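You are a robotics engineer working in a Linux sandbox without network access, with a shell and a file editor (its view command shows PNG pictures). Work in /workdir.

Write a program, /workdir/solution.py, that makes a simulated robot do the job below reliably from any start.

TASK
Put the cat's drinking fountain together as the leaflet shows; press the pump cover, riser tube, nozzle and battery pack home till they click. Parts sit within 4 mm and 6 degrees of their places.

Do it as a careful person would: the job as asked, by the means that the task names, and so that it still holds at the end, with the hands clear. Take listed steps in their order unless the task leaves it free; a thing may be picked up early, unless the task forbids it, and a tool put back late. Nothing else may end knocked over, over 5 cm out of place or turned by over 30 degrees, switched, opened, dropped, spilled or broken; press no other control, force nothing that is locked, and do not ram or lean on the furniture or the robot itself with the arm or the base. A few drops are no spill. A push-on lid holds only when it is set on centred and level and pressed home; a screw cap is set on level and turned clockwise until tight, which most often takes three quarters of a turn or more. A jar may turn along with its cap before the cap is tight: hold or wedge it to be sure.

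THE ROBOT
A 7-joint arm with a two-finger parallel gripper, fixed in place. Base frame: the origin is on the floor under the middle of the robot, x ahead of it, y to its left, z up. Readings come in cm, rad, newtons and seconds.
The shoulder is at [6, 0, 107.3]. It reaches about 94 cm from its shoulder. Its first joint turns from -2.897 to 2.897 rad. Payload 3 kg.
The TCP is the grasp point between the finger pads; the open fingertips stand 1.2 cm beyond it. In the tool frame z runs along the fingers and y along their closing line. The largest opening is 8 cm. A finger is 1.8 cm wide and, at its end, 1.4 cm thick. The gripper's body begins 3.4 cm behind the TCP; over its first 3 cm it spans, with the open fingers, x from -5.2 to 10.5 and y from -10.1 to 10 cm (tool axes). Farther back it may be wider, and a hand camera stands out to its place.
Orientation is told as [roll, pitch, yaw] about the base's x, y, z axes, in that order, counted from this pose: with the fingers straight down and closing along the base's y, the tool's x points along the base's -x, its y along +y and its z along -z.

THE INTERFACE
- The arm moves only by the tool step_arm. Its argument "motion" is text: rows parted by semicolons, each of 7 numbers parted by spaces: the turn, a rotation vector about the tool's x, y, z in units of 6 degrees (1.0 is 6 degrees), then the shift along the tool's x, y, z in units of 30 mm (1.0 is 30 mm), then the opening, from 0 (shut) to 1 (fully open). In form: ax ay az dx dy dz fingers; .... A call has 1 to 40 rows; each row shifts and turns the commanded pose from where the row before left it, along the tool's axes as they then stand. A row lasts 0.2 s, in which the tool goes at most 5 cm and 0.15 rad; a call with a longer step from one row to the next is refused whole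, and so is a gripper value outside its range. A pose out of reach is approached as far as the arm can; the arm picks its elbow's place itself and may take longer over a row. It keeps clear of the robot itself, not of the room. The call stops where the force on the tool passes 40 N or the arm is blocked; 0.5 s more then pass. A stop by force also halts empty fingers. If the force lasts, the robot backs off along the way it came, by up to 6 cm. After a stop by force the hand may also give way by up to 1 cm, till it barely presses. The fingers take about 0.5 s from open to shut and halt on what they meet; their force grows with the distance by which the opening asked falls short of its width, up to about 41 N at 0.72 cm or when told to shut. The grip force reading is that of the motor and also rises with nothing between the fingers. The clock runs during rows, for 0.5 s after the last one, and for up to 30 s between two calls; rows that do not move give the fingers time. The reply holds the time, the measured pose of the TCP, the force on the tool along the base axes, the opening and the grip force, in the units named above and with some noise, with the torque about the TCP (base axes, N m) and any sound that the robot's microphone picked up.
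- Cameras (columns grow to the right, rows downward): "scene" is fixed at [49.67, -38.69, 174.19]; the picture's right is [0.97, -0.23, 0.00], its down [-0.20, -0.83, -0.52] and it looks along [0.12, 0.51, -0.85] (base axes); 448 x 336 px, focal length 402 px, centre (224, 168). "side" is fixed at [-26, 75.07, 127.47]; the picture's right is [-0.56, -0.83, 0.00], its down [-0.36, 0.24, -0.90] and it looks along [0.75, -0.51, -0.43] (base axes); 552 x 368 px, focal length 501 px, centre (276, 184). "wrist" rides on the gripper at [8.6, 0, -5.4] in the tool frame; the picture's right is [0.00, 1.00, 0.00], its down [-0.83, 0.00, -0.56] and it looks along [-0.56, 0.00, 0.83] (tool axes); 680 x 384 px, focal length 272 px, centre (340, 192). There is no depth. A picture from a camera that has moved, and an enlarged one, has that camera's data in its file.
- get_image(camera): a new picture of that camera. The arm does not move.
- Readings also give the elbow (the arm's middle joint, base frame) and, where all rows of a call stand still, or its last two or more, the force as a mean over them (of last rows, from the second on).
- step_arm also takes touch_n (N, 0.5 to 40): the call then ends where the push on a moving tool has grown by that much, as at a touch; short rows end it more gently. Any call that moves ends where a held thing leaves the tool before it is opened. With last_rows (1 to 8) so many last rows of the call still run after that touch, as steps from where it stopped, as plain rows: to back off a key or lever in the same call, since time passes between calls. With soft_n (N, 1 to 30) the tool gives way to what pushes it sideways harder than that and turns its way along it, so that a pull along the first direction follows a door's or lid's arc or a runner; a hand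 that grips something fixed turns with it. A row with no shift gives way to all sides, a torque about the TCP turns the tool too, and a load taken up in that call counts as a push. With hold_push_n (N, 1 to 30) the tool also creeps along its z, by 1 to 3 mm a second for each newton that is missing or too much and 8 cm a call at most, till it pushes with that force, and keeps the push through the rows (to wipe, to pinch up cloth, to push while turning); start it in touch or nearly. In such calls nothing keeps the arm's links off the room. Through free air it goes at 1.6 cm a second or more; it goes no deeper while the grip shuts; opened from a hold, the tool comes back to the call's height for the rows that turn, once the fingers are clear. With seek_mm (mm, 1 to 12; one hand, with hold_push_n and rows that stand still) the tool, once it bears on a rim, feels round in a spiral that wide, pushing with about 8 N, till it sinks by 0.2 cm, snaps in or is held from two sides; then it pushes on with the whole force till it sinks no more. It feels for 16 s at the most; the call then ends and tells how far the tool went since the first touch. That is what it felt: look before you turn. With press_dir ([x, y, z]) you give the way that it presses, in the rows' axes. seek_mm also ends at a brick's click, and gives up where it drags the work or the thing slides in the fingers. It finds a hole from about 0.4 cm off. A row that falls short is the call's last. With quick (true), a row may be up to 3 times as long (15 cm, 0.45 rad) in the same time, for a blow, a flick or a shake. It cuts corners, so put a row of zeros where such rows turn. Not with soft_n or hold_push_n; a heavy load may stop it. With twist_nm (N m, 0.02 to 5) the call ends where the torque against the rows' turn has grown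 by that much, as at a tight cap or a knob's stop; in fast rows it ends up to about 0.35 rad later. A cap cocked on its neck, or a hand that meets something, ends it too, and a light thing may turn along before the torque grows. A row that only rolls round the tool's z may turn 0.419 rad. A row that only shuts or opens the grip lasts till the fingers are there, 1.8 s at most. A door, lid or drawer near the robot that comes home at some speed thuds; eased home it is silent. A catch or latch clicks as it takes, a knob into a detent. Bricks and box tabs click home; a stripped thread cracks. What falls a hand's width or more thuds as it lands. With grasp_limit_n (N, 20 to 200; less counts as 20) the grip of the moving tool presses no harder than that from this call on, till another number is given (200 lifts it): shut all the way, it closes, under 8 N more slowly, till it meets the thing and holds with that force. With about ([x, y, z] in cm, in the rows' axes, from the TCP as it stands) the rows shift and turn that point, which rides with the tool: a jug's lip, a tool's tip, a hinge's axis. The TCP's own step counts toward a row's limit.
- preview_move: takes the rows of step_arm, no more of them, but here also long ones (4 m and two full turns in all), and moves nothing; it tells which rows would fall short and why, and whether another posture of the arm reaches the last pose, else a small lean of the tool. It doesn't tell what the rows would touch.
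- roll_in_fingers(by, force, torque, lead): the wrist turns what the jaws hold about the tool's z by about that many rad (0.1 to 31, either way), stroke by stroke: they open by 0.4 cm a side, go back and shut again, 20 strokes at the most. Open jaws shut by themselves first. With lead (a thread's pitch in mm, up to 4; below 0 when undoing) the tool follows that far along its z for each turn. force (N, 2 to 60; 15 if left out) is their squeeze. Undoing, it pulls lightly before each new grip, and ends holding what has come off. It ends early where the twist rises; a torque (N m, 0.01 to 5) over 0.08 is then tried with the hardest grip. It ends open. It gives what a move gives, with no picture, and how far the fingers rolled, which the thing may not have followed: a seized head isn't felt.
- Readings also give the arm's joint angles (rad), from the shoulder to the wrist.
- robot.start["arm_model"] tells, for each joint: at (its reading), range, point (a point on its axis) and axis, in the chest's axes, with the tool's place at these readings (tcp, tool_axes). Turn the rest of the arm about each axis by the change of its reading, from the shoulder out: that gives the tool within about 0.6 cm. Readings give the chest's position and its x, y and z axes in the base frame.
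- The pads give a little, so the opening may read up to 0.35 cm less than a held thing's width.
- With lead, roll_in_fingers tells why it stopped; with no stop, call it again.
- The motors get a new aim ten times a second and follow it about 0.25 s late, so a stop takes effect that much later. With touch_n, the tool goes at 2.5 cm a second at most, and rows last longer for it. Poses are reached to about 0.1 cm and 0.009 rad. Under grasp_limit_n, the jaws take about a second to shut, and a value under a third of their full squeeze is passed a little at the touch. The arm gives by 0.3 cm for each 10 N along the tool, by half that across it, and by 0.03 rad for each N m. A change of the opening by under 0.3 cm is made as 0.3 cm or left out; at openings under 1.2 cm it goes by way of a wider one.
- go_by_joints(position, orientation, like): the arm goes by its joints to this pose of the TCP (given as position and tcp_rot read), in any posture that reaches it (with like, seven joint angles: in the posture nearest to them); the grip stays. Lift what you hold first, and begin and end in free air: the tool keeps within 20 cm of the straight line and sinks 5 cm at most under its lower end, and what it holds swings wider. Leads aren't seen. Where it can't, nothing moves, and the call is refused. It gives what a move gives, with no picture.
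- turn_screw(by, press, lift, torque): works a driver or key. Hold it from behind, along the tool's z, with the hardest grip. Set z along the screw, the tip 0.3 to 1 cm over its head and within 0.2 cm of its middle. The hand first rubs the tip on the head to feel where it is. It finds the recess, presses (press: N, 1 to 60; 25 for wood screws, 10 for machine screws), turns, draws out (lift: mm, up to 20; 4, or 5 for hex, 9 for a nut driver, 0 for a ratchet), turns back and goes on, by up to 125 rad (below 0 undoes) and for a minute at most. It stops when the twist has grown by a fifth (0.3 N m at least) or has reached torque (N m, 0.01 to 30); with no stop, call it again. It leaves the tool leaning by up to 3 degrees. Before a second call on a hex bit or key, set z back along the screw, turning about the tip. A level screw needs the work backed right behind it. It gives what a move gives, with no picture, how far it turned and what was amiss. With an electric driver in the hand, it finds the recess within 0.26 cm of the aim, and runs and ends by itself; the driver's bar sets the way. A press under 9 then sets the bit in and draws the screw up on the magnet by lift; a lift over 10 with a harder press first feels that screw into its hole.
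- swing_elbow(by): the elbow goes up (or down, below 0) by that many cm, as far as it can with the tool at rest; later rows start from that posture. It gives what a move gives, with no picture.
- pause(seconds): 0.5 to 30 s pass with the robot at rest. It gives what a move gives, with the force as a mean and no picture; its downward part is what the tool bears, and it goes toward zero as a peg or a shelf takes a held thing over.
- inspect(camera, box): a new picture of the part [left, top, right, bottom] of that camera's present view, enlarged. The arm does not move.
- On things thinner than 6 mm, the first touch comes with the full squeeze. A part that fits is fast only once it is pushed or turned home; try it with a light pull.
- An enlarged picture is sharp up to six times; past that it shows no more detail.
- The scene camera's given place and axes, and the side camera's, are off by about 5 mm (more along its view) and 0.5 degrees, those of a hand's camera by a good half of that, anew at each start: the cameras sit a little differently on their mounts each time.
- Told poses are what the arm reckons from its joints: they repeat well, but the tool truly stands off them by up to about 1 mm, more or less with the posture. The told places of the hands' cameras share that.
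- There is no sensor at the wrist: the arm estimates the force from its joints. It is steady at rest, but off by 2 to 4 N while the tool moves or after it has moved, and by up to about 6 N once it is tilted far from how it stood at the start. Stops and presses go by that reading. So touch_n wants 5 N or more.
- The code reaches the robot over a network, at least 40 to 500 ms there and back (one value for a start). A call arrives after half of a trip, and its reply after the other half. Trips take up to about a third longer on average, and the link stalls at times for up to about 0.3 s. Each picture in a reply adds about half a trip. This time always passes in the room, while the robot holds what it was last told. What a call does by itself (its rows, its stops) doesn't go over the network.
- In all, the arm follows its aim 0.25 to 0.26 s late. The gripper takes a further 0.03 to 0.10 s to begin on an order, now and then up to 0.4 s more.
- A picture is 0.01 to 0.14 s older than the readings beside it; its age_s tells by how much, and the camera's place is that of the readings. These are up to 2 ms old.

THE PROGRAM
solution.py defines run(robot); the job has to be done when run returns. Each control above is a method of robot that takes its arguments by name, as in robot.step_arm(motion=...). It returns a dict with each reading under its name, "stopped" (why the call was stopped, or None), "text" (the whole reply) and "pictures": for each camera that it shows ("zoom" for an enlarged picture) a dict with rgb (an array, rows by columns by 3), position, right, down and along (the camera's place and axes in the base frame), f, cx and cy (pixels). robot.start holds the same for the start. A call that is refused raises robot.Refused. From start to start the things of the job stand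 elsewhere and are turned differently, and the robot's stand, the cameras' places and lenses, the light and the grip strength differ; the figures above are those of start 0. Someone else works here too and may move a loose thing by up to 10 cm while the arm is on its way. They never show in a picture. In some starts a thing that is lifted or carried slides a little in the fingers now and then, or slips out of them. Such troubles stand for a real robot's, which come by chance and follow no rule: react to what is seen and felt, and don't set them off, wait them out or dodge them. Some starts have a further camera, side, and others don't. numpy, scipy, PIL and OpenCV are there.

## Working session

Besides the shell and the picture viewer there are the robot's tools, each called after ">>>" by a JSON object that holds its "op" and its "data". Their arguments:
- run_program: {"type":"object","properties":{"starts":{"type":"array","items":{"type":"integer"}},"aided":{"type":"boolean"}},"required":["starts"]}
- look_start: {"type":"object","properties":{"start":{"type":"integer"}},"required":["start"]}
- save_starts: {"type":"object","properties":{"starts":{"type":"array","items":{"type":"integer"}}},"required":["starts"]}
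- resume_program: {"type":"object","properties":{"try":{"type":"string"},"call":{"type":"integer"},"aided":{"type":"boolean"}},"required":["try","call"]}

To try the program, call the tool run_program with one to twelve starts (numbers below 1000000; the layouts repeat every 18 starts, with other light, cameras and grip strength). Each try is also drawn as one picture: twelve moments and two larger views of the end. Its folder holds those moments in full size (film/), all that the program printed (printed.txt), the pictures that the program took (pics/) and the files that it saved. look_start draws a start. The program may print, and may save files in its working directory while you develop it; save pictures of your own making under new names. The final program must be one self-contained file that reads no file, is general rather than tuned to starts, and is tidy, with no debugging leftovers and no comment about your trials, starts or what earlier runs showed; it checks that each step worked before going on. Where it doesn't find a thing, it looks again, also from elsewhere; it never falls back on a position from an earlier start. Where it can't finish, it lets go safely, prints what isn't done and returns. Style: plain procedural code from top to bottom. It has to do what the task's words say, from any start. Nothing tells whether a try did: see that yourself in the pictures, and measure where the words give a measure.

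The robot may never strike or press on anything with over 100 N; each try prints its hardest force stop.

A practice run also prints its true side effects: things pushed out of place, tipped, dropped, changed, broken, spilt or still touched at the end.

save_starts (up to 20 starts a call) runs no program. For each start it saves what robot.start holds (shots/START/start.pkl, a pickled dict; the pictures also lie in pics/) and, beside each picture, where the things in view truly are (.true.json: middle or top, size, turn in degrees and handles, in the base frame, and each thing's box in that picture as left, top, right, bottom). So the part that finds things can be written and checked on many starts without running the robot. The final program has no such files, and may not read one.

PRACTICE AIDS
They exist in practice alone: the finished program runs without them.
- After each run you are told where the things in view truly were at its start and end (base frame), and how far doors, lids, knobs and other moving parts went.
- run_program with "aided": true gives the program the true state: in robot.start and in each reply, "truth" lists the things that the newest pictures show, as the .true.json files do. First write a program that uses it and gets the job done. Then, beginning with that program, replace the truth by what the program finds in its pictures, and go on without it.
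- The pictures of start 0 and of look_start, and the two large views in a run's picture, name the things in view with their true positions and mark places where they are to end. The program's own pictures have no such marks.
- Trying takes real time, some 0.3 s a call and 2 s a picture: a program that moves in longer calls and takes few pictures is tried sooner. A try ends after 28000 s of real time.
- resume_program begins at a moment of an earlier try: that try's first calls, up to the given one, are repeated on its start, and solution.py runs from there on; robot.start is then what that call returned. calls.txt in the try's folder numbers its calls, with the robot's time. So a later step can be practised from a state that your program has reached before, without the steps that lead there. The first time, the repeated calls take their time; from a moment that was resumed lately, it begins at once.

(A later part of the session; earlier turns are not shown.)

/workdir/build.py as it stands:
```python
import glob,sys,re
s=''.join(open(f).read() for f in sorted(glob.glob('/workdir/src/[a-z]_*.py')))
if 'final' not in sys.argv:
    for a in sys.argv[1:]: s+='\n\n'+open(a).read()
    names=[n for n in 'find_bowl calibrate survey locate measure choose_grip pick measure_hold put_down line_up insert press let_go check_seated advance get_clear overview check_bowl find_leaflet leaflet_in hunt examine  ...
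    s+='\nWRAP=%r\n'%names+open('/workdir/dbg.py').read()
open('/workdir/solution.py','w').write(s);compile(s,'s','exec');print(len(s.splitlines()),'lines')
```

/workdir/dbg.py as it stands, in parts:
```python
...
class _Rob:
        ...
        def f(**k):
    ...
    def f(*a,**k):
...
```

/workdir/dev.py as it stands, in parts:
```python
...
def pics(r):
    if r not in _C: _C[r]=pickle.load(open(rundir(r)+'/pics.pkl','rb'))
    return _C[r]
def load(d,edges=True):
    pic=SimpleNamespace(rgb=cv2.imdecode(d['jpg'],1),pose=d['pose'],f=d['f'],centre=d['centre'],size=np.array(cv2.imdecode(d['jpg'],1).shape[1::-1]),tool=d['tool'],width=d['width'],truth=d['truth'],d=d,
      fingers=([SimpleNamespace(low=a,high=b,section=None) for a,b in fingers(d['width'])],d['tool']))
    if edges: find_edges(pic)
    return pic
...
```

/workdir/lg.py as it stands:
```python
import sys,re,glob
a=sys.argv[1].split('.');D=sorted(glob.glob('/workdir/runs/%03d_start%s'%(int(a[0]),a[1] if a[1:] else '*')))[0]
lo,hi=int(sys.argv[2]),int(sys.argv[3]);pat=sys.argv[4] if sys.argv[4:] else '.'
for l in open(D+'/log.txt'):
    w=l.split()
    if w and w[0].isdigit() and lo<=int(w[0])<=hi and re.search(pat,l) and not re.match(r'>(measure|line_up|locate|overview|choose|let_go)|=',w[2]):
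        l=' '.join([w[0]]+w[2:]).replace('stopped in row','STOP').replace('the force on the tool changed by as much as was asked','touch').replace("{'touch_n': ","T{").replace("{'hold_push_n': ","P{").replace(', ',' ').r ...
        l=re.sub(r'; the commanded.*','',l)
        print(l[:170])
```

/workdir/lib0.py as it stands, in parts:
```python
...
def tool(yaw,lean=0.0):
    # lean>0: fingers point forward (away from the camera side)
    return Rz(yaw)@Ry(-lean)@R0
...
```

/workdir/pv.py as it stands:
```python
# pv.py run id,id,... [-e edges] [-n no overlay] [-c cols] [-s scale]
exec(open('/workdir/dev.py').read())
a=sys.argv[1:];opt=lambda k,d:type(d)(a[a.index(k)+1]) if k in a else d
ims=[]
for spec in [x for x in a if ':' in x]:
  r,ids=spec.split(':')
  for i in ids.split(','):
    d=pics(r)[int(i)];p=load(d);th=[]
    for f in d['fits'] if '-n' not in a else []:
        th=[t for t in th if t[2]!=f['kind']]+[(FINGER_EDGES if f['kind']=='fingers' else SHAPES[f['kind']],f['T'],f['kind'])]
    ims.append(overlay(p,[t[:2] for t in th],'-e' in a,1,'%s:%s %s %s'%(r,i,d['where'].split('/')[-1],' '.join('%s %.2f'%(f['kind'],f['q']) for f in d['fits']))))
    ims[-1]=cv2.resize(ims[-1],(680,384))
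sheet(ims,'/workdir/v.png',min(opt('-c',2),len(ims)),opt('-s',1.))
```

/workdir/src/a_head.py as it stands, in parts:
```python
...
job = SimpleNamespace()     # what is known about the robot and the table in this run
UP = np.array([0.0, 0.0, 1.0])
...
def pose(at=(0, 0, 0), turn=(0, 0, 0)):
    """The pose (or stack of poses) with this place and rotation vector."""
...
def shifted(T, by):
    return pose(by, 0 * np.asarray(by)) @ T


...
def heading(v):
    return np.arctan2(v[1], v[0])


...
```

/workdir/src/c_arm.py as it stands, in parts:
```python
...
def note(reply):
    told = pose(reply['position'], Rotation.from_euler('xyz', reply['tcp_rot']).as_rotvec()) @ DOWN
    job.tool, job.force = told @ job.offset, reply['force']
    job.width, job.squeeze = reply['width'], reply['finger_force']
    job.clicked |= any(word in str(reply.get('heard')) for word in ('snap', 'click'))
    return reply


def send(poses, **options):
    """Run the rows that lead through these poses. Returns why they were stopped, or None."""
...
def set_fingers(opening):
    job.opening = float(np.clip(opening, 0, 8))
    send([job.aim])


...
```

```bash
cd /workdir && cat > yw.py <<'E'
exec(open('/workdir/dev.py').read())
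for r in sys.argv[1:]:
    print('==',r);last=None
    for i,d in enumerate(pics(r)):
        t={x['name']:x for x in d['truth'] or []}
        a=[(n[:6],t[n]['centre'],t[n]['yaw'],t[n]['tilt']) for n in('riser tube','filter basket') if n in t]
        if d['held'] in('riser','basket') or 'check_seated' in d['where'] and [f for f in d['fits'] if f['kind'] in('riser','basket')]:
            print(i,d['call'],d['where'].split('/')[-1],t.get('cat fountain bowl',{}).get('yaw'),a)
E
python3 yw.py 46.10 46.13 46.17 | cut -c1-200; python3 lg.py 46.13 326 389 | cut -c1-110 | awk 'NR<22 || NR>55'
```

```text
== 46.10
57 222 measure_hold -97.0 [('riser ', [35.8, -13.1, 81.4], 139.0, 94), ('filter', [62.1, 10.8, 75.7], 38.0, 0)]
58 227 measure_hold -97.0 [('riser ', [49.0, -0.1, 80.9], -5.0, 0), ('filter', [62.1, 10.8, 75.7], 38.0, 0)]
62 249 measure_hold -97.0 [('riser ', [48.7, -25.7, 85.5], -28.0, 0), ('filter', [62.1, 10.8, 75.7], 38.0, 0)]
63 261 check_seated -97.0 [('riser ', [48.7, -25.6, 82.7], -28.0, 0), ('filter', [62.1, 10.8, 75.7], 38.0, 0)]
67 277 measure_hold -97.0 [('riser ', [48.7, -25.6, 82.7], -28.0, 0), ('filter', [48.7, -25.5, 89.6], 22.0, 0)]
68 314 check_seated -97.0 [('riser ', [48.7, -25.6, 82.7], -15.0, 0), ('filter', [48.8, -25.6, 81.1], 25.0, 0)]
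== 46.13
68 272 measure_hold 41.0 [('riser ', [51.5, 43.4, 81.5], -133.0, 94), ('filter', [34.1, 51.7, 75.7], 14.0, 0)]
69 277 measure_hold 41.0 [('riser ', [21.0, 40.4, 81.0], 74.0, 0), ('filter', [34.1, 51.7, 75.7], 14.0, 0)]
73 298 measure_hold 41.0 [('riser ', [42.2, 16.4, 85.4], 31.0, 0), ('filter', [34.1, 51.7, 75.7], 14.0, 0)]
74 307 check_seated 41.0 [('riser ', [42.0, 16.4, 82.7], 31.0, 0), ('filter', [34.1, 51.7, 75.7], 14.0, 0)]
78 325 measure_hold 41.0 [('riser ', [42.0, 16.4, 82.7], 31.0, 0), ('filter', [42.2, 16.4, 89.5], -79.0, 0)]
79 327 measure_hold 41.0 [('riser ', [42.0, 16.4, 82.7], 31.0, 0), ('filter', [42.2, 16.4, 88.8], -79.0, 0)]
80 329 measure_hold 41.0 [('riser ', [42.0, 16.4, 82.7], 31.0, 0), ('filter', [42.2, 16.4, 88.8], -78.0, 0)]
81 389 check_seated 41.0 [('riser ', [42.0, 16.5, 82.7], 32.0, 0), ('filter', [42.0, 16.5, 81.1], -82.0, 0)]
== 46.17
47 187 measure_hold 65.0 [('riser ', [-9.6, 52.5, 81.4], 104.0, 94), ('filter', [-16.2, 68.3, 75.7], -130.0, 0)]
48 192 measure_hold 65.0 [('riser ', [-10.9, 52.4, 80.8], 41.0, 0), ('filter', [-16.2, 68.3, 75.7], -130.0, 0)]
52 215 measure_hold 65.0 [('riser ', [22.1, 45.1, 85.4], 13.0, 0), ('filter', [-16.2, 68.3, 75.7], -130.0, 0)]
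53 217 measure_hold 65.0 [('riser ', [22.1, 45.0, 84.6], 13.0, 0), ('filter', [-16.2, 68.3, 75.7], -130.0, 0)]
54 219 measure_hold 65.0 [('riser ', [22.1, 45.0, 84.6], 13.0, 0), ('filter', [-16.2, 68.3, 75.7], -130.0, 0)]
55 232 check_seated 65.0 [('riser ', [22.2, 45.0, 82.7], 12.0, 0), ('filter', [-16.2, 68.3, 75.7], -130.0, 0)]
59 248 measure_hold 65.0 [('riser ', [22.2, 45.0, 82.7], 12.0, 0), ('filter', [22.1, 45.0, 89.6], -176.0, 0)]
60 282 check_seated 65.0 [('riser ', [22.2, 45.0, 82.7], 38.0, 0), ('filter', [22.2, 44.9, 81.1], -177.0, 0)]
326 step 1 [42.24 16.47 89.97] [-0.009 -0.004 0.457] F [-0.3 0.3 -1.1] w 2.13 30.5
327 fit#79 basket q0.69 d [ 0 0 -0.] [0 0 0.] ERR [0.15 0.12 0.04] tilt 0.3/0
328 step 1 [42.23 16.46 90.02] [0.0 -0.007 0.466] F [-0.3 0.4 -1.4] w 2.13 29.9
329 fit#80 basket q0.69 d [ 0 0 0.] [0 0 0.] ERR [0.15 0.09 0.07] tilt 0.3/0
330 step 1 [42.23 16.45 90.01] [0.0 -0.007 0.466] F [-0.3 0.2 -1.5] w 2.13 29.8
330 >bring_home basket
331 step 35 T{6} [42.23 16.46 88.71] [0.0 -0.007 0.466] F [0.1 -1.0 1.0] w 2.13 29.8 STOP 9: touch
332 step 28 T{6} [42.22 16.48 88.71] [0.0 -0.005 0.466] F [0.3 -0.5 -1.3] w 2.13 30.1 STOP 3: touch
332 >work_down
333 step 24 [42.3 16.58 88.61] [0.005 -0.005 0.456] F [-0.3 -0.4 13.5] w 2.13 30.0
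334 step 22 [42.41 16.67 88.56] [0.005 -0.01 0.457] F [-0.2 0.1 21.1] w 2.13 30.3
335 step 22 [42.48 16.61 88.38] [0.005 -0.005 0.457] F [-0.5 0.2 22.4] w 2.13 29.6
336 step 23 [42.41 16.64 87.96] [0.007 -0.004 0.457] F [1.0 -0.1 18.7] w 2.13 29.7
337 step 23 [42.72 16.79 88.03] [0.003 0.003 0.459] F [0.6 -1.1 4.0] w 2.13 29.9 STOP 3: the force on the tool
338 step 29 T{6} [42.7 16.78 88.03] [0.007 0.004 0.459] F [0.3 -0.5 2.7] w 2.13 30.2 STOP 2: touch
339 step 29 T{6} [42.73 16.78 88.04] [0.007 0.002 0.459] F [0.8 -1.3 0.9] w 2.13 29.6 STOP 2: touch
340 step 26 [42.71 16.73 88.04] [-0.002 -0.019 0.461] F [-0.7 -0.7 2.8] w 2.13 30.2 STOP 7: the force on the t
341 step 29 T{6} [42.67 16.73 88.03] [0.0 -0.019 0.461] F [-1.6 -1.3 1.3] w 2.13 30.0 STOP 2: touch
342 step 29 T{6} [42.69 16.73 88.05] [0.0 -0.019 0.461] F [-0.6 -0.8 -0.3] w 2.13 29.9 STOP 2: touch
343 step 26 [42.68 16.64 88.01] [0.021 -0.014 0.457] F [1.8 -1.5 0.7] w 2.13 30.3 STOP 7: the force on the too
344 step 29 T{6} [42.67 16.62 88.01] [0.023 -0.014 0.457] F [0.0 -1.1 1.7] w 2.13 30.3 STOP 2: touch
379 step 26 [42.6 16.75 87.99] [0.014 -0.023 0.466] F [1.0 1.4 -1.0] w 2.13 30.5 STOP 8: the force on the tool
380 step 29 T{6} [42.65 16.7 87.97] [0.017 -0.026 0.464] F [0.1 -0.5 2.6] w 2.13 29.8 STOP 2: touch
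381 step 29 T{6} [42.66 16.67 87.98] [0.021 -0.028 0.464] F [-0.2 0.1 0.8] w 2.13 30.1 STOP 3: touch
382 step 26 [42.57 16.63 87.96] [0.014 -0.022 0.464] F [-0.7 -1.0 5.2] w 2.11 30.0 STOP 11: the force on the t
383 step 29 T{6} [42.58 16.68 87.96] [0.01 -0.021 0.466] F [-0.2 -0.3 3.1] w 2.11 29.8 STOP 2: touch
384 step 29 T{6} [42.55 16.68 87.96] [0.013 -0.022 0.466] F [-0.1 0.0 1.3] w 2.11 30.0 STOP 2: touch
385 step 1 [42.56 16.68 87.98] [0.012 -0.021 0.466] F [0.1 -1.0 -0.3] w 3.41 0.0
386 step 3 [42.6 16.68 90.47] [0.01 -0.023 0.464] F [-0.4 -0.6 -1.5] w 3.41 0.0
387 step 2 [42.6 16.57 94.44] [0.01 -0.023 0.464] F [-0.1 -0.1 -0.7] w 3.41 0.0
387 >check_seated basket
388 step 1 [42.61 16.57 94.43] [0.01 -0.023 0.464] F [-0.1 -0.2 -0.4] w 7.99 0.0
389 fit#81 basket q0.67 d [-0.05 0.07 0 ] [ 0.2 0 -3.6] ERR [0.15 0.11 0.02] tilt 0.2/0
389 fit#81 basket q0.66 d [0 0 0.] [ 0 0 -0.1] ERR [0.15 0.12 0.02] tilt 0.0/0
389 >confirm filter
```

```bash
cd /workdir && cat > yw2.py <<'E'
exec(open('/workdir/dev.py').read())
import os
for D in sorted(glob.glob('/workdir/runs/*/pics.pkl')):
    r=os.path.basename(os.path.dirname(D));n=int(r[:3]);s=r.split('start')[1]
    if n<int(sys.argv[1]): continue
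    try: P=pickle.load(open(D,'rb'))
    except Exception: continue
    out=[];seen=set()
    for i,d in enumerate(P):
        t={x['name']:x for x in d.get('truth') or []}
        if d.get('held')=='riser' and 'riser tube' in t and t['riser tube']['tilt']<10:
            hy=np.degrees(np.arctan2(d['tool'][1,1],d['tool'][0,1]));vert=d['tool'][2,2]<-0.9
            F=d['tool']@d['hold'];fy=np.degrees(np.arctan2(F[1,0],F[0,0]))
            if vert in seen: continue
            seen.add(vert)
            out.append('%s hand-true %4.1f frame-true %4.1f w %.2f'%('V' if vert else 'H',(hy-t['riser tube']['yaw'])%30,(fy-t['riser tube']['yaw'])%30,d['width']))
    if out: print(r,' | '.join(out))
E
python3 yw2.py 10
```

```text
015_start2 H hand-true 15.9 frame-true 16.4 w 1.30 | V hand-true 16.0 frame-true 16.1 w 1.36
016_start0 H hand-true 14.5 frame-true 14.1 w 1.28 | V hand-true 14.7 frame-true 14.7 w 1.34
016_start2 H hand-true 15.5 frame-true 16.1 w 1.30 | V hand-true 16.0 frame-true 15.9 w 1.36
016_start3 H hand-true  6.3 frame-true  6.8 w 1.30 | V hand-true  6.9 frame-true  7.0 w 1.40
016_start4 H hand-true 14.9 frame-true 13.9 w 1.30 | V hand-true 13.9 frame-true 13.7 w 1.36
016_start5 H hand-true 15.4 frame-true 15.7 w 1.30 | V hand-true 16.0 frame-true 15.8 w 1.35
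019_start11 H hand-true 14.0 frame-true 13.4 w 1.29 | V hand-true 14.3 frame-true 14.2 w 1.37
019_start12 H hand-true 14.8 frame-true 15.1 w 1.29 | V hand-true 15.0 frame-true 14.9 w 1.35
019_start15 H hand-true 24.7 frame-true 24.5 w 1.29 | V hand-true 23.3 frame-true 23.5 w 1.38
019_start16 H hand-true 15.5 frame-true 16.6 w 1.30 | V hand-true 16.0 frame-true 15.7 w 1.36
019_start6 H hand-true  8.6 frame-true  8.5 w 1.30 | V hand-true 11.6 frame-true 11.8 w 1.37
019_start9 H hand-true 16.5 frame-true 16.8 w 1.29 | V hand-true 15.6 frame-true 15.6 w 1.35
046_start10 H hand-true  5.0 frame-true  4.8 w 1.30 | V hand-true  5.1 frame-true  5.0 w 1.40
046_start13 H hand-true 25.7 frame-true 25.5 w 1.32 | V hand-true 25.1 frame-true 25.4 w 1.39
046_start17 H hand-true  6.9 frame-true  6.9 w 1.29 | V hand-true  6.7 frame-true  6.6 w 1.39
```

```bash
cd /workdir && python3 lg.py 46.10 232 248 | cut -c1-130
cat > x_fl.py <<'E'
def run(robot):
    job.robot, job.offset, job.mount_error, job.clicked = robot, np.eye(4), np.eye(4), False
    note(robot.start);job.aim, job.opening, job.held,job.hold,job.leaflet,job.things,job.table = job.tool, 0, None,None,None,[],74
    job.shoulder=np.array([6,0,107.3])
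    def T():
        t=robot.get_image(camera='wrist')['truth'];x=[x for x in t if x['name']=='riser tube'][0];return x['centre'],x['yaw'],x['tilt']
    first=job.aim
    for k in range(10):
        set_fingers(2.0)
        send([first@pose(turn=np.radians(5*k)*UP)])
        set_fingers(0)
        w=[job.width]
        for _ in range(3): send([job.aim]);w.append(job.width)
        hy=np.degrees(heading(job.tool[:3,1]));t=T() if k%2 else t if k else T()
        print(k,'%.1f'%((hy-t[1])%30),w,job.squeeze,t)
E
python3 build.py x_fl.py
```

```text
232 step 3 [49.61 -0.09 82.42] [0.012 1.388 0.012] F [-2.8 2.7 0.6] w 2.59 0.1
233 step 2 [49.6 -0.08 86.4] [0.016 1.388 0.016] F [-2.6 1.8 0.3] w 2.59 0.0
233 >confirm riser
235 step 8 [50.16 -0.01 96.86] [0.002 0.448 -0.009] F [-1.1 0.7 0.2] w 7.99 0.1
237 fit#60 riser q0.83 d [ 0.05 0.03 0 ] [0 0 -0.] ERR [0.05 -0.1 0.06] tilt 0.0/0
237 >advance riser
238 grip True ([49.05 -0.1 80.51 -0.0 0.0 0.0 -0.0] (2.9 1.4))
238 >pick riser
239 step 4 [49.0 -0.05 85.5] [0.0 -0.004 -0.005] F [-0.1 0.1 1.6] w 2.84 0.1
240 fit#61 riser q0.77 d [0.02 0.02 0 ] [0 0 0.] ERR [0.07 -0.08 0.06] tilt 0.0/0
241 step 1 [48.91 -0.05 83.48] [0.0 -0.005 -0.005] F [0.4 0.7 2.1] w 2.84 0.1
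242 step 6 T{7} [48.98 0.01 80.52] [0.0 -0.005 -0.005] F [-0.8 1.0 1.4] w 2.84 0.1
243 step 1 [48.98 0.02 80.52] [0.005 0.002 -0.005] F [-0.5 0.6 0.7] w 1.4 31.7
244 step 3 [48.98 -0.01 82.93] [0.004 0.004 -0.004] F [-0.1 0.6 -1.2] w 1.4 32.0
244 >insert riser
246 step 2 [48.99 -0.02 90.94] [0.0 0.0 -0.007] F [0.3 1.5 -0.7] w 1.4 32.1
247 step 7 [48.72 -25.71 90.93] [0.005 0.0 -0.401] F [-0.2 1.5 0.4] w 1.4 32.5
248 step 6 T{8} [48.7 -25.66 88.26] [0.004 0.0 -0.4] F [-0.5 -0.3 0.7] w 1.4 32.0
1699 lines
```

>>> {"op": "resume_program", "data": {"try": "046_start10", "call": 243, "aided": true}}

```text
start 10: the program ran to its end; ended at 447 s after 66 calls; force stops 0; side effects: wj riser is still touched; picture: runs/051_start10/film.png
truly, at the start (base frame, cm): cat fountain bowl middle [48.4, -27.4, 78.2], turned -97.0 degrees; fountain pump middle [63.6, -27.8, 75.3], turned 83.0 degrees; impeller middle [61.7, -7.3, 75.3], turned -50.0 degrees; foam sleeve middle [45.8, 17.3, 75.7], turned 9.0 degrees; filter basket middle [62.1, 10.8, 75.7], turned 38.0 degrees; carbon filter middle [33.8, -35.2, 74.8], turned 19.0 degrees; carbon filter middle [37.3, -44.2, 74.8], turned -56.0 degrees; carbon filter middle [42.5, -52.0, 74.8], turned -86.0 degrees; steel drinking dish middle [57.2, -60.9, 75.1], turned -84.0 degrees; flower spout middle [41.1, -59.8, 74.8], turned -48.0 degrees; pump cover middle [49.4, -4.8, 75.6], turned -49.0 degrees; riser tube middle [35.6, -13.0, 74.9], turned 90.0 degrees; nozzle middle [45.8, -76.5, 74.8], turned -106.0 degrees; battery pack middle [53.6, -43.7, 75.0], turned -25.0 degrees; small drying block middle [37.8, -4.5, 74.8], turned -90.0 degrees
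truly, at the end (base frame, cm): cat fountain bowl middle [48.4, -27.4, 78.2], turned -97.0 degrees; fountain pump middle [48.7, -25.7, 76.3], turned 36.0 degrees; impeller middle [48.7, -25.6, 77.1], turned -84.0 degrees; foam sleeve middle [48.7, -25.7, 76.7], turned -57.0 degrees; filter basket middle [62.1, 10.8, 75.7], turned 38.0 degrees; carbon filter middle [33.8, -35.2, 74.8], turned 19.0 degrees; carbon filter middle [37.3, -44.2, 74.8], turned -56.0 degrees; carbon filter middle [42.5, -52.0, 74.8], turned -86.0 degrees; steel drinking dish middle [57.2, -60.9, 75.1], turned -84.0 degrees; flower spout middle [41.1, -59.8, 74.8], turned -48.0 degrees; pump cover middle [48.7, -25.7, 78.4], turned -89.0 degrees; riser tube middle [49.1, -0.1, 77.8], turned -30.0 degrees; nozzle middle [45.8, -76.5, 74.8], turned -106.0 degrees; battery pack middle [53.6, -43.7, 75.0], turned -25.0 degrees; small drying block middle [37.8, -4.5, 74.8], turned -90.0 degrees; fountain leaflet middle [82.0, -29.8, 87.3], turned -86.0 degrees
0 4.7 [1.4, 1.4, 1.4, 1.4] 32.1 ([49.0, 0.0, 77.8], -5.0, 1)
1 29.4 [1.4, 1.4, 1.4, 1.4] 32.3 ([49.0, 0.0, 77.8], -5.0, 0)
2 24.8 [1.4, 1.4, 1.4, 1.4] 31.7 ([49.0, 0.0, 77.8], -5.0, 0)
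3 18.8 [1.37, 1.37, 1.37, 1.37] 32.6 ([49.0, -0.1, 77.8], -4.0, 1)
4 13.7 [1.33, 1.33, 1.33, 1.33] 32.8 ([49.0, -0.1, 77.8], -4.0, 1)
5 14.5 [1.33, 1.33, 1.33, 1.33] 32.3 ([49.0, 0.0, 77.8], -10.0, 0)
6 9.5 [1.33, 1.33, 1.33, 1.33] 32.1 ([49.0, 0.0, 77.8], -10.0, 0)
7 15.3 [1.33, 1.33, 1.33, 1.33] 32.0 ([49.0, 0.0, 77.8], -21.0, 0)
8 10.5 [1.33, 1.33, 1.33, 1.33] 31.9 ([49.0, 0.0, 77.8], -21.0, 0)
9 14.6 [1.33, 1.33, 1.33, 1.33] 31.8 ([49.1, -0.1, 77.8], -30.0, 0)
calls 66 pics 0 cpu 0 t 446.6
```

```bash
cd /workdir && cat runs/051_*/printed.txt | cut -c1-150
```

```text
0 4.7 [1.4, 1.4, 1.4, 1.4] 32.1 ([49.0, 0.0, 77.8], -5.0, 1)
1 29.4 [1.4, 1.4, 1.4, 1.4] 32.3 ([49.0, 0.0, 77.8], -5.0, 0)
2 24.8 [1.4, 1.4, 1.4, 1.4] 31.7 ([49.0, 0.0, 77.8], -5.0, 0)
3 18.8 [1.37, 1.37, 1.37, 1.37] 32.6 ([49.0, -0.1, 77.8], -4.0, 1)
4 13.7 [1.33, 1.33, 1.33, 1.33] 32.8 ([49.0, -0.1, 77.8], -4.0, 1)
5 14.5 [1.33, 1.33, 1.33, 1.33] 32.3 ([49.0, 0.0, 77.8], -10.0, 0)
6 9.5 [1.33, 1.33, 1.33, 1.33] 32.1 ([49.0, 0.0, 77.8], -10.0, 0)
7 15.3 [1.33, 1.33, 1.33, 1.33] 32.0 ([49.0, 0.0, 77.8], -21.0, 0)
8 10.5 [1.33, 1.33, 1.33, 1.33] 31.9 ([49.0, 0.0, 77.8], -21.0, 0)
9 14.6 [1.33, 1.33, 1.33, 1.33] 31.8 ([49.1, -0.1, 77.8], -30.0, 0)
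calls 66 pics 0 cpu 0 t 446.6
```

```bash
cd /workdir && python3 lg.py 46.17 249 280 "step" | cut -c1-110 | head -30;  python3 lg.py 46.17 505 580 | cut -c1-260 | head -70
```

```text
249 step 1 [22.13 44.71 89.93] [-0.002 -0.001 1.126] F [0.3 0.1 0.4] w 2.2 27.6
250 step 35 T{6} [22.14 44.77 88.55] [-0.002 -0.001 1.126] F [1.5 -0.8 2.1] w 2.2 28.3 STOP 10: touch
251 step 28 T{6} [22.16 44.79 88.56] [-0.002 -0.001 1.126] F [1.1 -0.4 1.8] w 2.2 28.0 STOP 3: touch
252 step 24 [22.09 44.74 87.91] [-0.003 -0.007 1.135] F [-0.7 -1.1 0.1] w 2.2 27.9
253 step 29 T{6} [22.17 44.78 84.43] [-0.003 -0.007 1.135] F [0.6 -0.2 -0.8] w 2.2 27.8 STOP 19: touch
254 step 12 T{6} [22.19 44.79 82.95] [0.001 -0.002 1.126] F [1.1 -0.4 1.4] w 2.2 27.9 STOP 10: touch
255 step 4 T{6} [22.19 44.79 82.95] [0.002 -0.005 1.126] F [0.7 0.4 1.1] w 2.2 27.9 STOP 3: touch
256 step 24 [22.22 44.84 82.94] [-0.007 -0.009 1.128] F [0.8 -0.6 14.6] w 2.2 28.3
257 step 22 [22.16 44.93 82.95] [-0.007 -0.01 1.126] F [1.8 -1.6 15.3] w 2.2 28.2
258 step 22 [22.17 44.95 82.95] [-0.009 -0.007 1.126] F [0.3 -1.2 15.3] w 2.2 28.2
259 step 22 [22.17 44.95 82.94] [-0.009 -0.009 1.13] F [2.7 -0.5 15.9] w 2.2 27.8
260 step 22 [22.16 44.92 82.94] [-0.01 -0.007 1.126] F [-1.0 -1.4 19.0] w 2.2 27.8
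261 step 22 [22.17 44.95 82.94] [-0.009 -0.007 1.129] F [0.4 -0.5 18.9] w 2.2 28.3
262 step 22 [22.19 44.97 82.94] [-0.009 -0.007 1.126] F [2.1 -1.0 17.6] w 2.2 28.0
263 step 22 [22.19 44.86 82.95] [-0.007 -0.009 1.129] F [3.0 -1.4 15.4] w 2.2 28.3
264 step 22 [22.18 44.93 82.95] [-0.007 -0.007 1.122] F [0.8 -2.0 15.3] w 2.2 27.7
265 step 22 [22.17 44.93 82.94] [-0.007 -0.007 1.131] F [0.8 -0.8 16.7] w 2.2 28.5
266 step 22 [22.17 44.9 82.94] [-0.005 -0.005 1.126] F [-0.9 -1.0 15.0] w 2.2 28.5
267 step 22 [22.16 44.9 82.95] [-0.009 -0.009 1.128] F [-0.1 -0.9 15.2] w 2.2 28.1
268 step 22 [22.17 44.9 82.95] [-0.005 -0.005 1.122] F [1.9 -1.3 17.8] w 2.2 28.0
269 step 22 [22.17 44.92 82.95] [-0.011 -0.004 1.126] F [2.4 -1.5 16.9] w 2.2 27.9
270 step 22 [22.17 44.93 82.94] [-0.007 -0.007 1.128] F [-0.6 -0.4 15.9] w 2.2 28.2
271 step 22 [22.2 44.93 82.95] [-0.011 -0.003 1.126] F [1.2 -2.0 16.6] w 2.2 28.2
272 step 22 [22.16 44.91 82.95] [-0.011 -0.002 1.124] F [2.6 -1.5 16.9] w 2.2 28.2
273 step 22 [22.15 44.89 82.95] [-0.009 -0.003 1.134] F [4.2 -4.1 15.6] w 2.2 28.6
274 step 22 [22.15 44.88 82.95] [-0.007 -0.005 1.124] F [3.9 -1.3 16.0] w 2.2 27.8
275 step 1 [22.15 44.88 82.96] [-0.009 -0.002 1.124] F [4.4 -1.1 7.5] w 2.2 28.4
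276 step 1 [22.15 44.85 82.97] [-0.009 0.0 1.122] F [4.8 0.4 2.1] w 2.2 28.0
277 step 1 [22.15 44.83 82.97] [-0.009 0.0 1.122] F [0.8 -2.2 1.1] w 3.5 0.0
278 step 3 [22.02 44.71 85.31] [-0.009 0.0 1.122] F [0.1 -2.0 0.8] w 3.5 0.1
506 step 12 [-13.13 40.34 90.13] [0.0 -0.002 2.011] F [2.2 -0.1 0.7] w 7.96 0.0
509 step 14 [-11.01 46.89 90.14] [0.003 0.003 -2.572] F [1.8 -3.3 1.4] w 7.96 0.0
510 >pose_in battery
510 fit#114 battery q0.71 d [ 0.21 -0.16 0.93] [ 0.4 0.2 144.3] ERR [0.09 -0.12 0.04] tilt 0.3/0
510 >advance battery
511 grip True ([-14.73 44.38 79.8 0.0 -0.0 0.0 0.51] (5.5 4.0))
511 >pick battery
512 step 10 [-14.68 44.3 84.78] [0.0 0.0 2.52] F [0.8 1.3 -0.2] w 5.47 0.1
513 fit#115 battery q0.75 d [0.01 0.1 0 ] [0 0 -0.1] ERR [0.09 -0.02 0.0] tilt 0.0/0
514 step 1 [-14.72 44.39 82.71] [0.0 0.002 2.515] F [-0.1 0.5 -0.2] w 5.47 0.1
515 step 6 T{7} [-14.73 44.4 79.78] [0.0 0.0 2.516] F [0.4 0.1 1.7] w 5.47 0.1
516 step 1 [-14.72 44.39 79.77] [0.0 0.0 2.516] F [0.3 0.0 2.0] w 3.95 27.9
517 step 3 [-14.7 44.36 82.22] [0.0 0.002 2.516] F [0.4 0.1 0.3] w 3.95 27.6
517 >insert battery
519 step 3 [-14.77 44.39 90.41] [0.002 0.002 2.515] F [-0.6 0.2 -0.4] w 3.95 27.8
520 step 14 [27.07 54.39 90.28] [0.0 0.002 -2.016] F [0.5 0.0 -1.0] w 3.95 28.3
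521 step 1 [26.93 54.24 90.42] [0.0 0.0 -2.02] F [1.6 -0.4 -1.7] w 3.95 27.8
522 step 12 T{8} [26.95 54.24 84.91] [-0.002 0.0 -2.02] F [1.1 -1.7 0.4] w 3.95 27.6
523 fit#116 battery q0.69 d [-0.07 -0.05 -0.02] [ 0.3 1.1 -0.4] ERR [-0.02 -0.22 0.05] tilt 1.2/1
523 fit#116 holder q0.58 d [-0.11 -0.01 0 ] [ 0 0 0.2]
524 step 1 [26.93 54.39 84.22] [0.007 -0.023 -2.02] F [0.1 -1.8 1.1] w 3.95 28.5
525 fit#117 battery q0.73 d [ 0 -0.01 0 ] [0.1 0 0.2] ERR [0.04 -0.18 0.06] tilt 0.2/1
525 fit#117 holder q0.57 d [0.04 0.02 0 ] [ 0 0 -0.4]
526 step 1 [26.93 54.39 84.19] [0.007 -0.023 -2.02] F [0.2 -1.9 1.1] w 3.95 27.9
527 fit#118 battery q0.73 d [0 0 -0.] [ 0.1 0 0.2] ERR [0.05 -0.18 0.03] tilt 0.2/1
527 fit#118 holder q0.57 d [0 0.01 0 ] [0 0 0.1]
528 step 1 [26.94 54.39 84.2] [0.007 -0.023 -2.02] F [0.2 -1.9 1.1] w 3.95 28.3
528 >bring_home battery
529 step 17 T{6} [26.99 54.44 82.56] [0.001 -0.017 -2.018] F [-0.8 1.2 3.2] w 3.95 28.1 STOP 10: touch
530 step 9 T{6} [27.01 54.42 82.57] [0.0 -0.017 -2.018] F [-0.5 1.1 3.5] w 3.95 28.0 STOP 2: touch
531 step 10 P{10 'seek_mm': 3} [26.9 54.6 81.61] [0.026 -0.033 -2.018] F [-1.6 0.4 2.4] w 3.95 28.0 STOP 10: it sank and bears again or is held from two sides
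532 step 10 P{12} [26.9 54.62 81.61] [0.026 -0.037 -2.016] F [-2.4 -3.8 12.0] w 3.95 28.0
533 step 10 P{17} [26.89 54.63 81.6] [0.028 -0.037 -2.016] F [-2.8 -5.4 16.7] w 3.95 27.9
534 step 10 P{22} [26.89 54.64 81.57] [0.03 -0.037 -2.016] F [-3.1 -7.0 21.1] w 3.95 28.0
535 step 10 P{26} [26.87 54.67 81.52] [0.028 -0.033 -2.016] F [-4.6 -6.7 25.8] w 3.95 28.0
536 step 10 P{30} [26.87 54.69 81.49] [0.026 -0.031 -2.014] F [-4.8 -8.9 30.6] w 3.95 27.9
537 step 10 P{30} [26.87 54.7 81.48] [0.026 -0.031 -2.016] F [-4.9 -8.9 30.6] w 3.95 28.5
538 step 1 [26.86 54.68 81.52] [0.026 -0.026 -2.016] F [-3.5 -1.3 10.2] w 3.95 28.1
539 step 1 [26.87 54.67 81.52] [0.026 -0.024 -2.016] F [-3.0 1.3 2.9] w 3.95 28.2
540 step 1 [26.93 54.61 81.49] [0.03 -0.037 -2.016] F [-1.6 -0.9 0.2] w 5.26 0.0
541 step 3 [26.92 54.62 84.01] [0.03 -0.037 -2.016] F [0.2 -1.3 -0.6] w 5.26 0.0
542 step 2 [26.88 54.64 87.99] [0.03 -0.037 -2.016] F [-0.9 -0.7 1.4] w 5.26 0.1
542 >check_seated battery
543 step 1 [26.91 54.63 88.0] [0.03 -0.037 -2.016] F [-0.7 -0.8 1.3] w 7.96 0.2
544 fit#119 battery q0.64 d [-0.1 -0.21 0.57] [-0.8 -0.7 -1. ] ERR [-0.01 -0.42 -0.33] tilt 1.1/2
544 ! it does not seem to sit home
544 ! it does not seem to sit home
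544 >get_clear
545 step 1 [26.91 54.64 88.0] [0.03 -0.037 -2.016] F [-0.7 -0.8 1.4] w 7.96 0.0
546 step 4 [26.9 54.69 92.96] [0.03 -0.037 -2.016] F [1.2 -0.4 0.0] w 7.96 0.0
546 >check_bowl
548 step 24 [22.42 45.39 103.18] [0.003 0.454 1.223] F [1.5 -1.4 -0.2] w 7.96 0.1
549 fit#120 bowl q0.80 d [ 0.13 0.26 0 ] [0 0 0.] ERR [0.2 0.24 0.0] tilt 0.0/0
551 step 13 [17.77 46.48 92.42] [-0.002 0.0 -0.283] F [1.7 -3.1 1.1] w 7.96 0.1
554 step 12 [20.59 40.5 92.38] [0.002 -0.002 1.223] F [0.8 -0.6 2.2] w 7.96 0.1
557 step 14 [27.16 43.66 92.36] [0.0 -0.007 2.922] F [-0.2 -1.4 -0.7] w 7.96 0.0
558 fit#123 bowl q0.24 d [-0.52 0.7 0 ] [0 0 0.] ERR [-0.45 0.68 0.0] tilt 0.0/0
558 >hunt battery
560 step 25 [17.78 57.05 96.98] [-0.003 -0.001 -0.302] F [2.2 -0.3 1.2] w 7.96 0.2
563 step 12 [23.19 45.37 97.02] [0.002 0.0 1.206] F [0.2 -0.3 0.6] w 7.96 0.0
566 step 14 [35.83 51.74 96.99] [0.007 -0.002 2.91] F [1.5 -0.9 -0.4] w 7.96 0.0
567 >colour_peaks battery
567 peaks []
567 >hunt battery
569 step 25 [13.43 47.66 96.97] [0.0 0.0 -0.286] F [0.6 -1.4 -0.6] w 7.96 0.1
572 step 12 [19.01 36.14 97.02] [0.002 0.002 1.225] F [0.3 -0.5 0.0] w 7.96 0.0
575 step 14 [31.57 42.68 96.97] [0.0 -0.005 2.923] F [0.4 0.2 1.9] w 7.96 0.1
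576 >colour_peaks battery
576 peaks []
576 >survey
```

```bash
cd /workdir && python3 lg.py 46.10 1180 1196 | cut -c1-170; python3 lg.py 46.13 670 691 | cut -c1-170; python3 pv.py 46.17:116,118,119 46.10:185 -c 2; cat x_bat.py; grep -n "" runs/04[0-5]*/printed.txt | cut -c1-220 | head -40
```

```text
1180 step 21 T{8} [47.25 -36.06 84.81] [-0.005 0.002 1.428] F [1.5 0.8 -0.1] w 3.96 32.0
1181 fit#185 battery q0.69 d [-0.05 -0.01 0 ] [ 0 -0.3 0.1] ERR [0.09 0.02 0.0] tilt 0.3/0
1181 fit#185 holder q0.69 d [ 0.09 -0.03 0 ] [0 0 0.4]
1182 step 1 [47.33 -36.15 84.13] [-0.006 0.003 1.436] F [0.6 0.9 0.0] w 3.96 32.1
1182 >bring_home battery
1183 step 17 T{6} [47.39 -36.0 83.1] [-0.004 0.002 1.436] F [-0.2 1.0 1.6] w 3.96 32.0 STOP 8: touch
1184 step 12 T{6} [47.38 -36.0 83.1] [-0.004 0.002 1.436] F [0.2 2.0 0.7] w 3.96 32.2 STOP 3: touch
1185 step 10 P{10 'seek_mm': 3} [47.31 -35.94 81.62] [-0.003 0.004 1.443] F [0.7 -0.2 1.7] w 3.96 31.4 STOP 10: it sank and bears again or is held from two sides
1186 step 10 P{12} [47.32 -35.96 81.58] [-0.002 0.0 1.443] F [-1.7 2.8 10.6] w 3.96 31.9
1187 step 10 P{17} [47.34 -35.98 81.54] [0.0 0.0 1.443] F [-3.5 4.8 17.6] w 3.96 32.3
1188 step 10 P{22} [47.35 -35.97 80.8] [-0.002 0.002 1.442] F [-4.5 4.8 21.0] w 3.96 32.0 snap
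1189 step 1 [47.34 -35.97 80.8] [-0.002 0.002 1.442] F [-0.4 1.1 7.7] w 3.96 31.7
1190 step 1 [47.34 -35.97 80.8] [-0.002 0.002 1.443] F [1.1 -0.2 2.6] w 3.96 31.7
1191 step 1 [47.33 -35.97 80.8] [-0.002 0.002 1.443] F [0.3 -0.4 1.8] w 5.26 0.1
1192 step 3 [47.27 -35.95 83.29] [-0.001 0.002 1.442] F [0.0 0.3 -0.3] w 5.26 0.1
1193 step 2 [47.33 -35.94 87.31] [-0.002 0.002 1.443] F [0.0 0.7 -1.2] w 5.26 0.1
1193 >check_seated battery
1194 step 1 [47.33 -35.96 87.3] [-0.002 0.002 1.443] F [0.2 0.5 -1.6] w 7.96 0.1
1195 fit#186 battery q0.81 d [-0.01 0.06 0.05] [ 0.7 -0.1 0.3] ERR [0.05 -0.01 0.06] tilt 0.7/0
1195 fit#186 battery q0.75 d [-0.01 -0.03 0 ] [ 0 0 0.2] ERR [0.05 -0.0 0.01] tilt 0.0/0
1196 step 3 [47.3 -35.87 95.38] [-0.002 0.004 1.443] F [-0.4 0.4 0.1] w 7.96 0.0
670 step 12 T{8} [50.0 23.59 84.98] [-0.002 0.001 -2.423] F [0.2 -0.4 0.1] w 3.96 30.1
671 fit#146 battery q0.73 d [0.02 0 0.04] [0.1 1. 0.6] ERR [0.04 0.11 0.03] tilt 1.1/0
671 fit#146 holder q0.67 d [ 0.01 -0.05 0 ] [ 0 0 -0.4]
672 step 1 [49.95 23.59 84.25] [0.0 -0.019 -2.421] F [0.7 -0.7 -1.2] w 3.96 29.4
673 fit#147 battery q0.70 d [ 0.02 -0.01 0.01] [ 0.1 0.3 0 ] ERR [0.03 -0.0 0.04] tilt 0.3/1
673 fit#147 holder q0.64 d [-0.02 -0.03 0 ] [ 0 0 0.2]
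674 step 1 [49.98 23.61 84.36] [-0.002 -0.019 -2.421] F [0.8 -0.9 -1.1] w 3.96 30.5
675 fit#148 battery q0.70 d [ 0 0 -0.] [ 0 0 -0.] ERR [0.07 -0.0 0.03] tilt 0.3/1
675 fit#148 holder q0.63 d [ 0.02 -0.01 0 ] [ 0 0 0.1]
676 step 1 [50.03 23.5 84.33] [-0.002 -0.019 -2.412] F [0.5 0.0 -1.0] w 3.96 30.0
676 >bring_home battery
677 step 17 T{6} [50.06 23.45 82.55] [0.002 -0.021 -2.415] F [0.8 -0.7 0.4] w 3.96 29.8 STOP 12: touch
678 step 8 T{6} [50.06 23.48 82.56] [0.005 -0.025 -2.417] F [0.2 -1.1 2.0] w 3.96 30.4 STOP 3: touch
679 step 10 P{10 'seek_mm': 3} [50.04 23.49 81.77] [0.007 -0.025 -2.426] F [1.2 0.2 0.3] w 3.96 29.7 STOP 10: it sank and bears again or is held from two sides
680 step 10 P{12} [50.04 23.51 81.74] [0.009 -0.028 -2.428] F [-1.4 -2.1 10.8] w 3.96 29.9
681 step 10 P{17} [50.05 23.51 81.73] [0.009 -0.028 -2.428] F [-2.5 -3.4 16.8] w 3.96 29.7
682 step 10 P{22} [50.05 23.52 81.68] [0.01 -0.028 -2.428] F [-3.3 -3.9 20.8] w 3.96 30.2
683 step 10 P{26} [50.03 23.45 80.97] [0.004 -0.023 -2.428] F [-4.7 -5.3 26.8] w 3.96 30.7 snap
684 step 1 [50.03 23.44 80.96] [0.004 -0.019 -2.428] F [-1.7 -1.7 6.7] w 3.96 29.8
685 step 1 [50.03 23.44 80.96] [0.004 -0.021 -2.428] F [0.3 -0.8 0.2] w 3.96 30.0
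686 step 1 [50.03 23.46 80.96] [0.01 -0.026 -2.428] F [0.6 0.3 0.0] w 5.26 0.1
687 step 3 [50.07 23.5 83.45] [0.01 -0.026 -2.428] F [0.1 -0.6 -1.2] w 5.26 0.1
688 step 2 [50.14 23.54 87.43] [0.01 -0.026 -2.428] F [0.1 -0.8 -0.1] w 5.26 0.1
688 >check_seated battery
689 step 1 [50.13 23.54 87.43] [0.01 -0.026 -2.428] F [0.1 -0.8 -0.1] w 7.96 0.1
690 fit#149 battery q0.82 d [-0.11 0.02 0.04] [-1.4 1.9 -0.6] ERR [0.03 0.09 0.05] tilt 2.4/2
690 fit#149 battery q0.77 d [0.17 0.11 0 ] [0 0 0.1] ERR [0.09 0.12 0.02] tilt 0.0/2
691 step 3 [50.16 23.51 95.42] [0.01 -0.024 -2.428] F [0.3 -0.8 -1.3] w 7.96 0.1
def run(robot):
    begin(robot);find_bowl();calibrate();survey()
    b=named('battery')
    for _ in range(5):
        job.opening=8;advance(b)
        if b.fitted: break
runs/040_start12/printed.txt:1:L:1.27/3 1.0:1.31/19 1.3:1.34/22 1.6:1.44/24 1.8:1.62/26 L:1.64/2 1.0:1.67/18 1.3:1.71/21 1.6:3.23/-1 L:3.36/3 1.0:4.42/1
runs/040_start12/printed.txt:2:calls 14 pics 0 cpu 0 t 372.1
runs/041_start9/printed.txt:1:L:4.90/1
runs/041_start9/printed.txt:2:calls 1 pics 0 cpu 0 t 499.5
runs/042_start15/printed.txt:1:L:1.44/1 1.0:1.51/17 1.3:1.73/20 1.6:1.90/24 1.8:1.97/25 L:1.94/2 1.0:2.03/18 1.3:2.08/23 1.6:2.29/25 1.8:2.34/27 L:2.31/2 1.0:2.33/21 1.3:2.35/25 1.6:2.39/30 1.8:2.52/30
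runs/042_start15/printed.txt:2:calls 18 pics 0 cpu 0 t 414.1
runs/043_start12/printed.txt:1:0:2.09 -30:0.91*
runs/043_start12/printed.txt:2:calls 5 pics 0 cpu 0 t 332.1
runs/044_start9/printed.txt:1:0:2.16 -30:2.21 0:2.28 -30:2.25 2:2.23 -32:2.27 -2:2.15 -28:2.18 4:2.14 -34:2.19 -4:2.23 -26:2.25 6:2.27 -36:2.29 -6:2.37 -24:2.13 8:2.19 -8:2.20 10:2.18 -10:2.25
runs/044_start9/printed.txt:2:calls 62 pics 0 cpu 0 t 616.1
runs/045_start15/printed.txt:1:0:2.15 -30:2.21 0:0.89*
runs/045_start15/printed.txt:2:calls 9 pics 0 cpu 0 t 359.8
```

View /workdir/v.png

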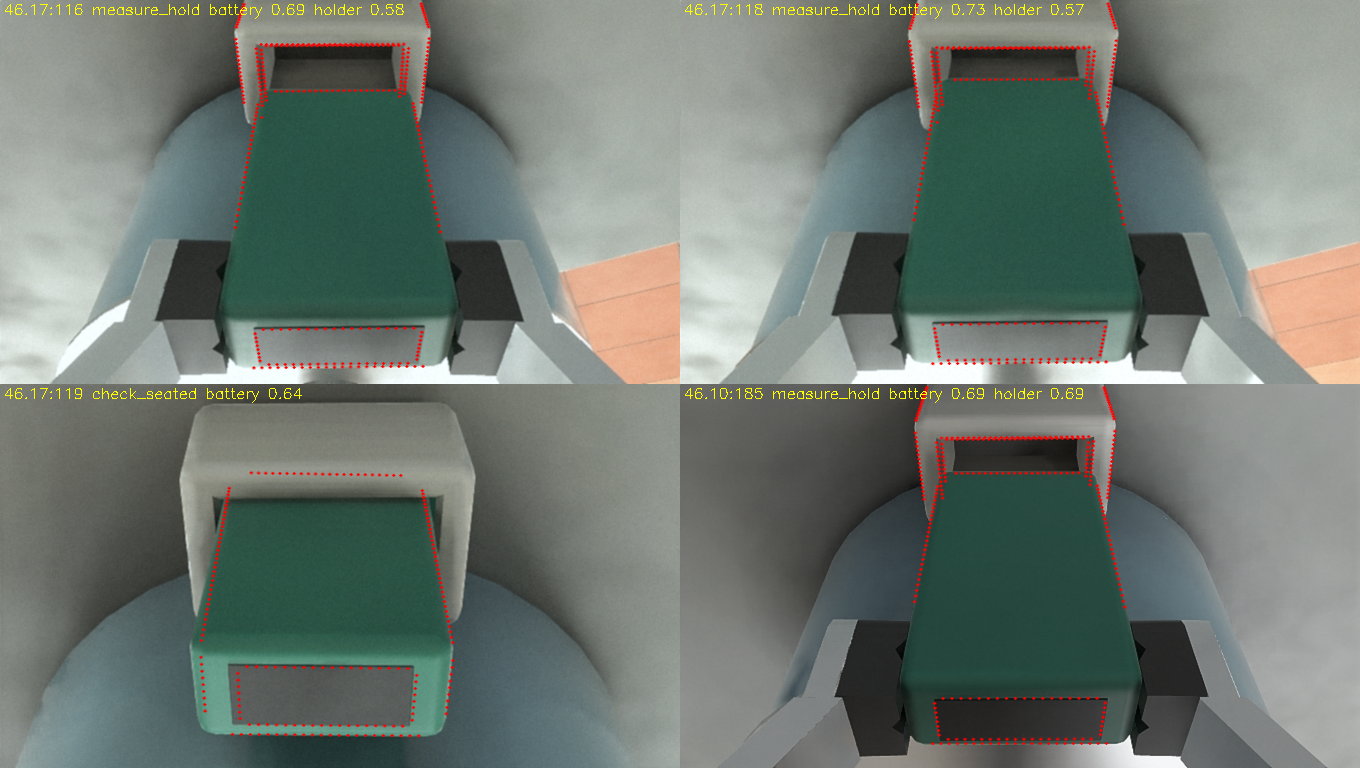

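```bash
cd /workdir && for d in runs/046_* runs/019_* runs/016_*; do echo -n "$d: "; grep -E "snap|click" $d/log.txt | sed -E "s/.*hold_push_n': ([0-9]+).*F \[([^]]*)\].*/\1(\2)/" | cut -c1-28 | tr '\n' ' '; echo; done; python3 lg.py 46.17 100 490 "P\{" | cut -c1-120
```

```text
runs/046_start10: 17(-3.9, 2.1, 15.6) 22(-2.2, 2.1, 23.0) 22(-1.3, 2.4, 24.1) 22(-4.5, 4.8, 21.0) 
runs/046_start12: 17(-0.2, -3.1, 16.2) 
runs/046_start13: 12(-1.6, -2.6, 13.4) 12(-2.2, -1.6, 10.7) 17(-2.8, -1.3, 20.0) 26(-4.7, -5.3, 26.8) 
runs/046_start14: 17(-1.8, -1.5, 16.4) 
runs/046_start15: 22(-0.2, -2.3, 21.9) 
runs/046_start17: 22(0.2, -2.6, 21.6) 22(-1.2, -3.1, 22.0) 17(-0.2, -1.8, 17.4) 
runs/046_start8: 22(-3.4, 1.0, 20.4) 
runs/046_start9: 22(-1.3, 2.1, 19.7) 
runs/019_start10: 17(-1.0, 0.6, 17.1) 
runs/019_start11: 17(-1.2, -5.2, 17.4) 22(0.1, -3.7, 21.7) 12(-0.8, -2.7, 6.1) 22(1.0, -6.8, 22.1) 
runs/019_start12: 17(0.9, -4.3, 16.7) 22(1.3, -5.0, 22.0) 
runs/019_start13: 
runs/019_start14: 
runs/019_start15: 17(-1.4, -2.5, 16.0) 17(0.5, -1.2, 15.3) 
runs/019_start16: 22(-0.7, -2.4, 21.2) 17(0.7, -2.0, 17.3) 22(-0.8, -2.6, 22.7) 22(0.5, -4.2, 19.4) 
runs/019_start17: 
runs/019_start6: 17(-0.5, -5.3, 16.2) 22(-1.8, -1.7, 21.8) 22(-0.4, -2.7, 20.4) 22(-0.8, -8.3, 20.8) 
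runs/019_start7: 
runs/019_start8: 
runs/019_start9: 17(-3.5, 0.9, 17.2) 22(-2.3, -0.6, 20.2) 
runs/016_start0: 22(-4.7, -4.1, 21.3) 22(-2.0, -1.6, 21.4) 17(-0.9, -1.4, 16.7) 
runs/016_start1: 
runs/016_start2: 17(-3.6, 0.9, 17.8) 22(-2.2, -1.4, 23.2) 22(-2.3, -0.4, 22.7) 
runs/016_start3: 22(-1.0, -1.0, 20.4) 17(-1.4, -1.9, 18.5) 17(-0.2, -1.2, 16.4) 
runs/016_start4: 17(-3.8, -2.7, 17.5) 12(-1.2, 1.9, 10.9) 17(-1.4, 0.4, 17.0) 
runs/016_start5: 17(1.0, -4.3, 16.7) 17(1.3, -2.9, 18.4) 17(0.8, -0.9, 17.3) grep: runs/019_start13/log.txt: No such file or directory
grep: runs/019_start17/log.txt: No such file or directory
grep: runs/019_start7/log.txt: No such file or directory
```

```bash
cd /workdir && cat > x_bp.py <<'E'
def run(robot):
    job.robot, job.offset, job.mount_error, job.clicked = robot, np.eye(4), np.eye(4), False
    note(robot.start);job.aim, job.opening, job.held,job.hold,job.leaflet,job.things,job.table = job.tool, 0, None,None,None,[],74
    job.shoulder=np.array([6,0,107.3])
    def T():
        t=robot.get_image(camera='wrist')['truth'];return [(x['centre'],x['yaw'],x['tilt']) for x in t if x['name'] in('battery pack','cat fountain bowl')]
    print(job.tool[:3,3],job.force,T())
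    for f in (12,17,22,22,26,26,30,30,30):
        side=np.multiply(job.force,(0.012,0.012,0))
        send([shifted(job.aim,side)]*10,hold_push_n=f,press_dir=[float(v) for v in -job.tool[2,:3]])
        print(f,job.tool[:3,3].round(2),job.force,job.clicked)
        if job.clicked: break
    for k in range(4):
        if job.clicked: break
        send([shifted(job.aim,-0.07*UP)]*4);print('deeper',job.tool[:3,3].round(2),job.force,job.clicked)
    print(T())
E
python3 build.py x_bp.py
```

```text
1700 lines
```

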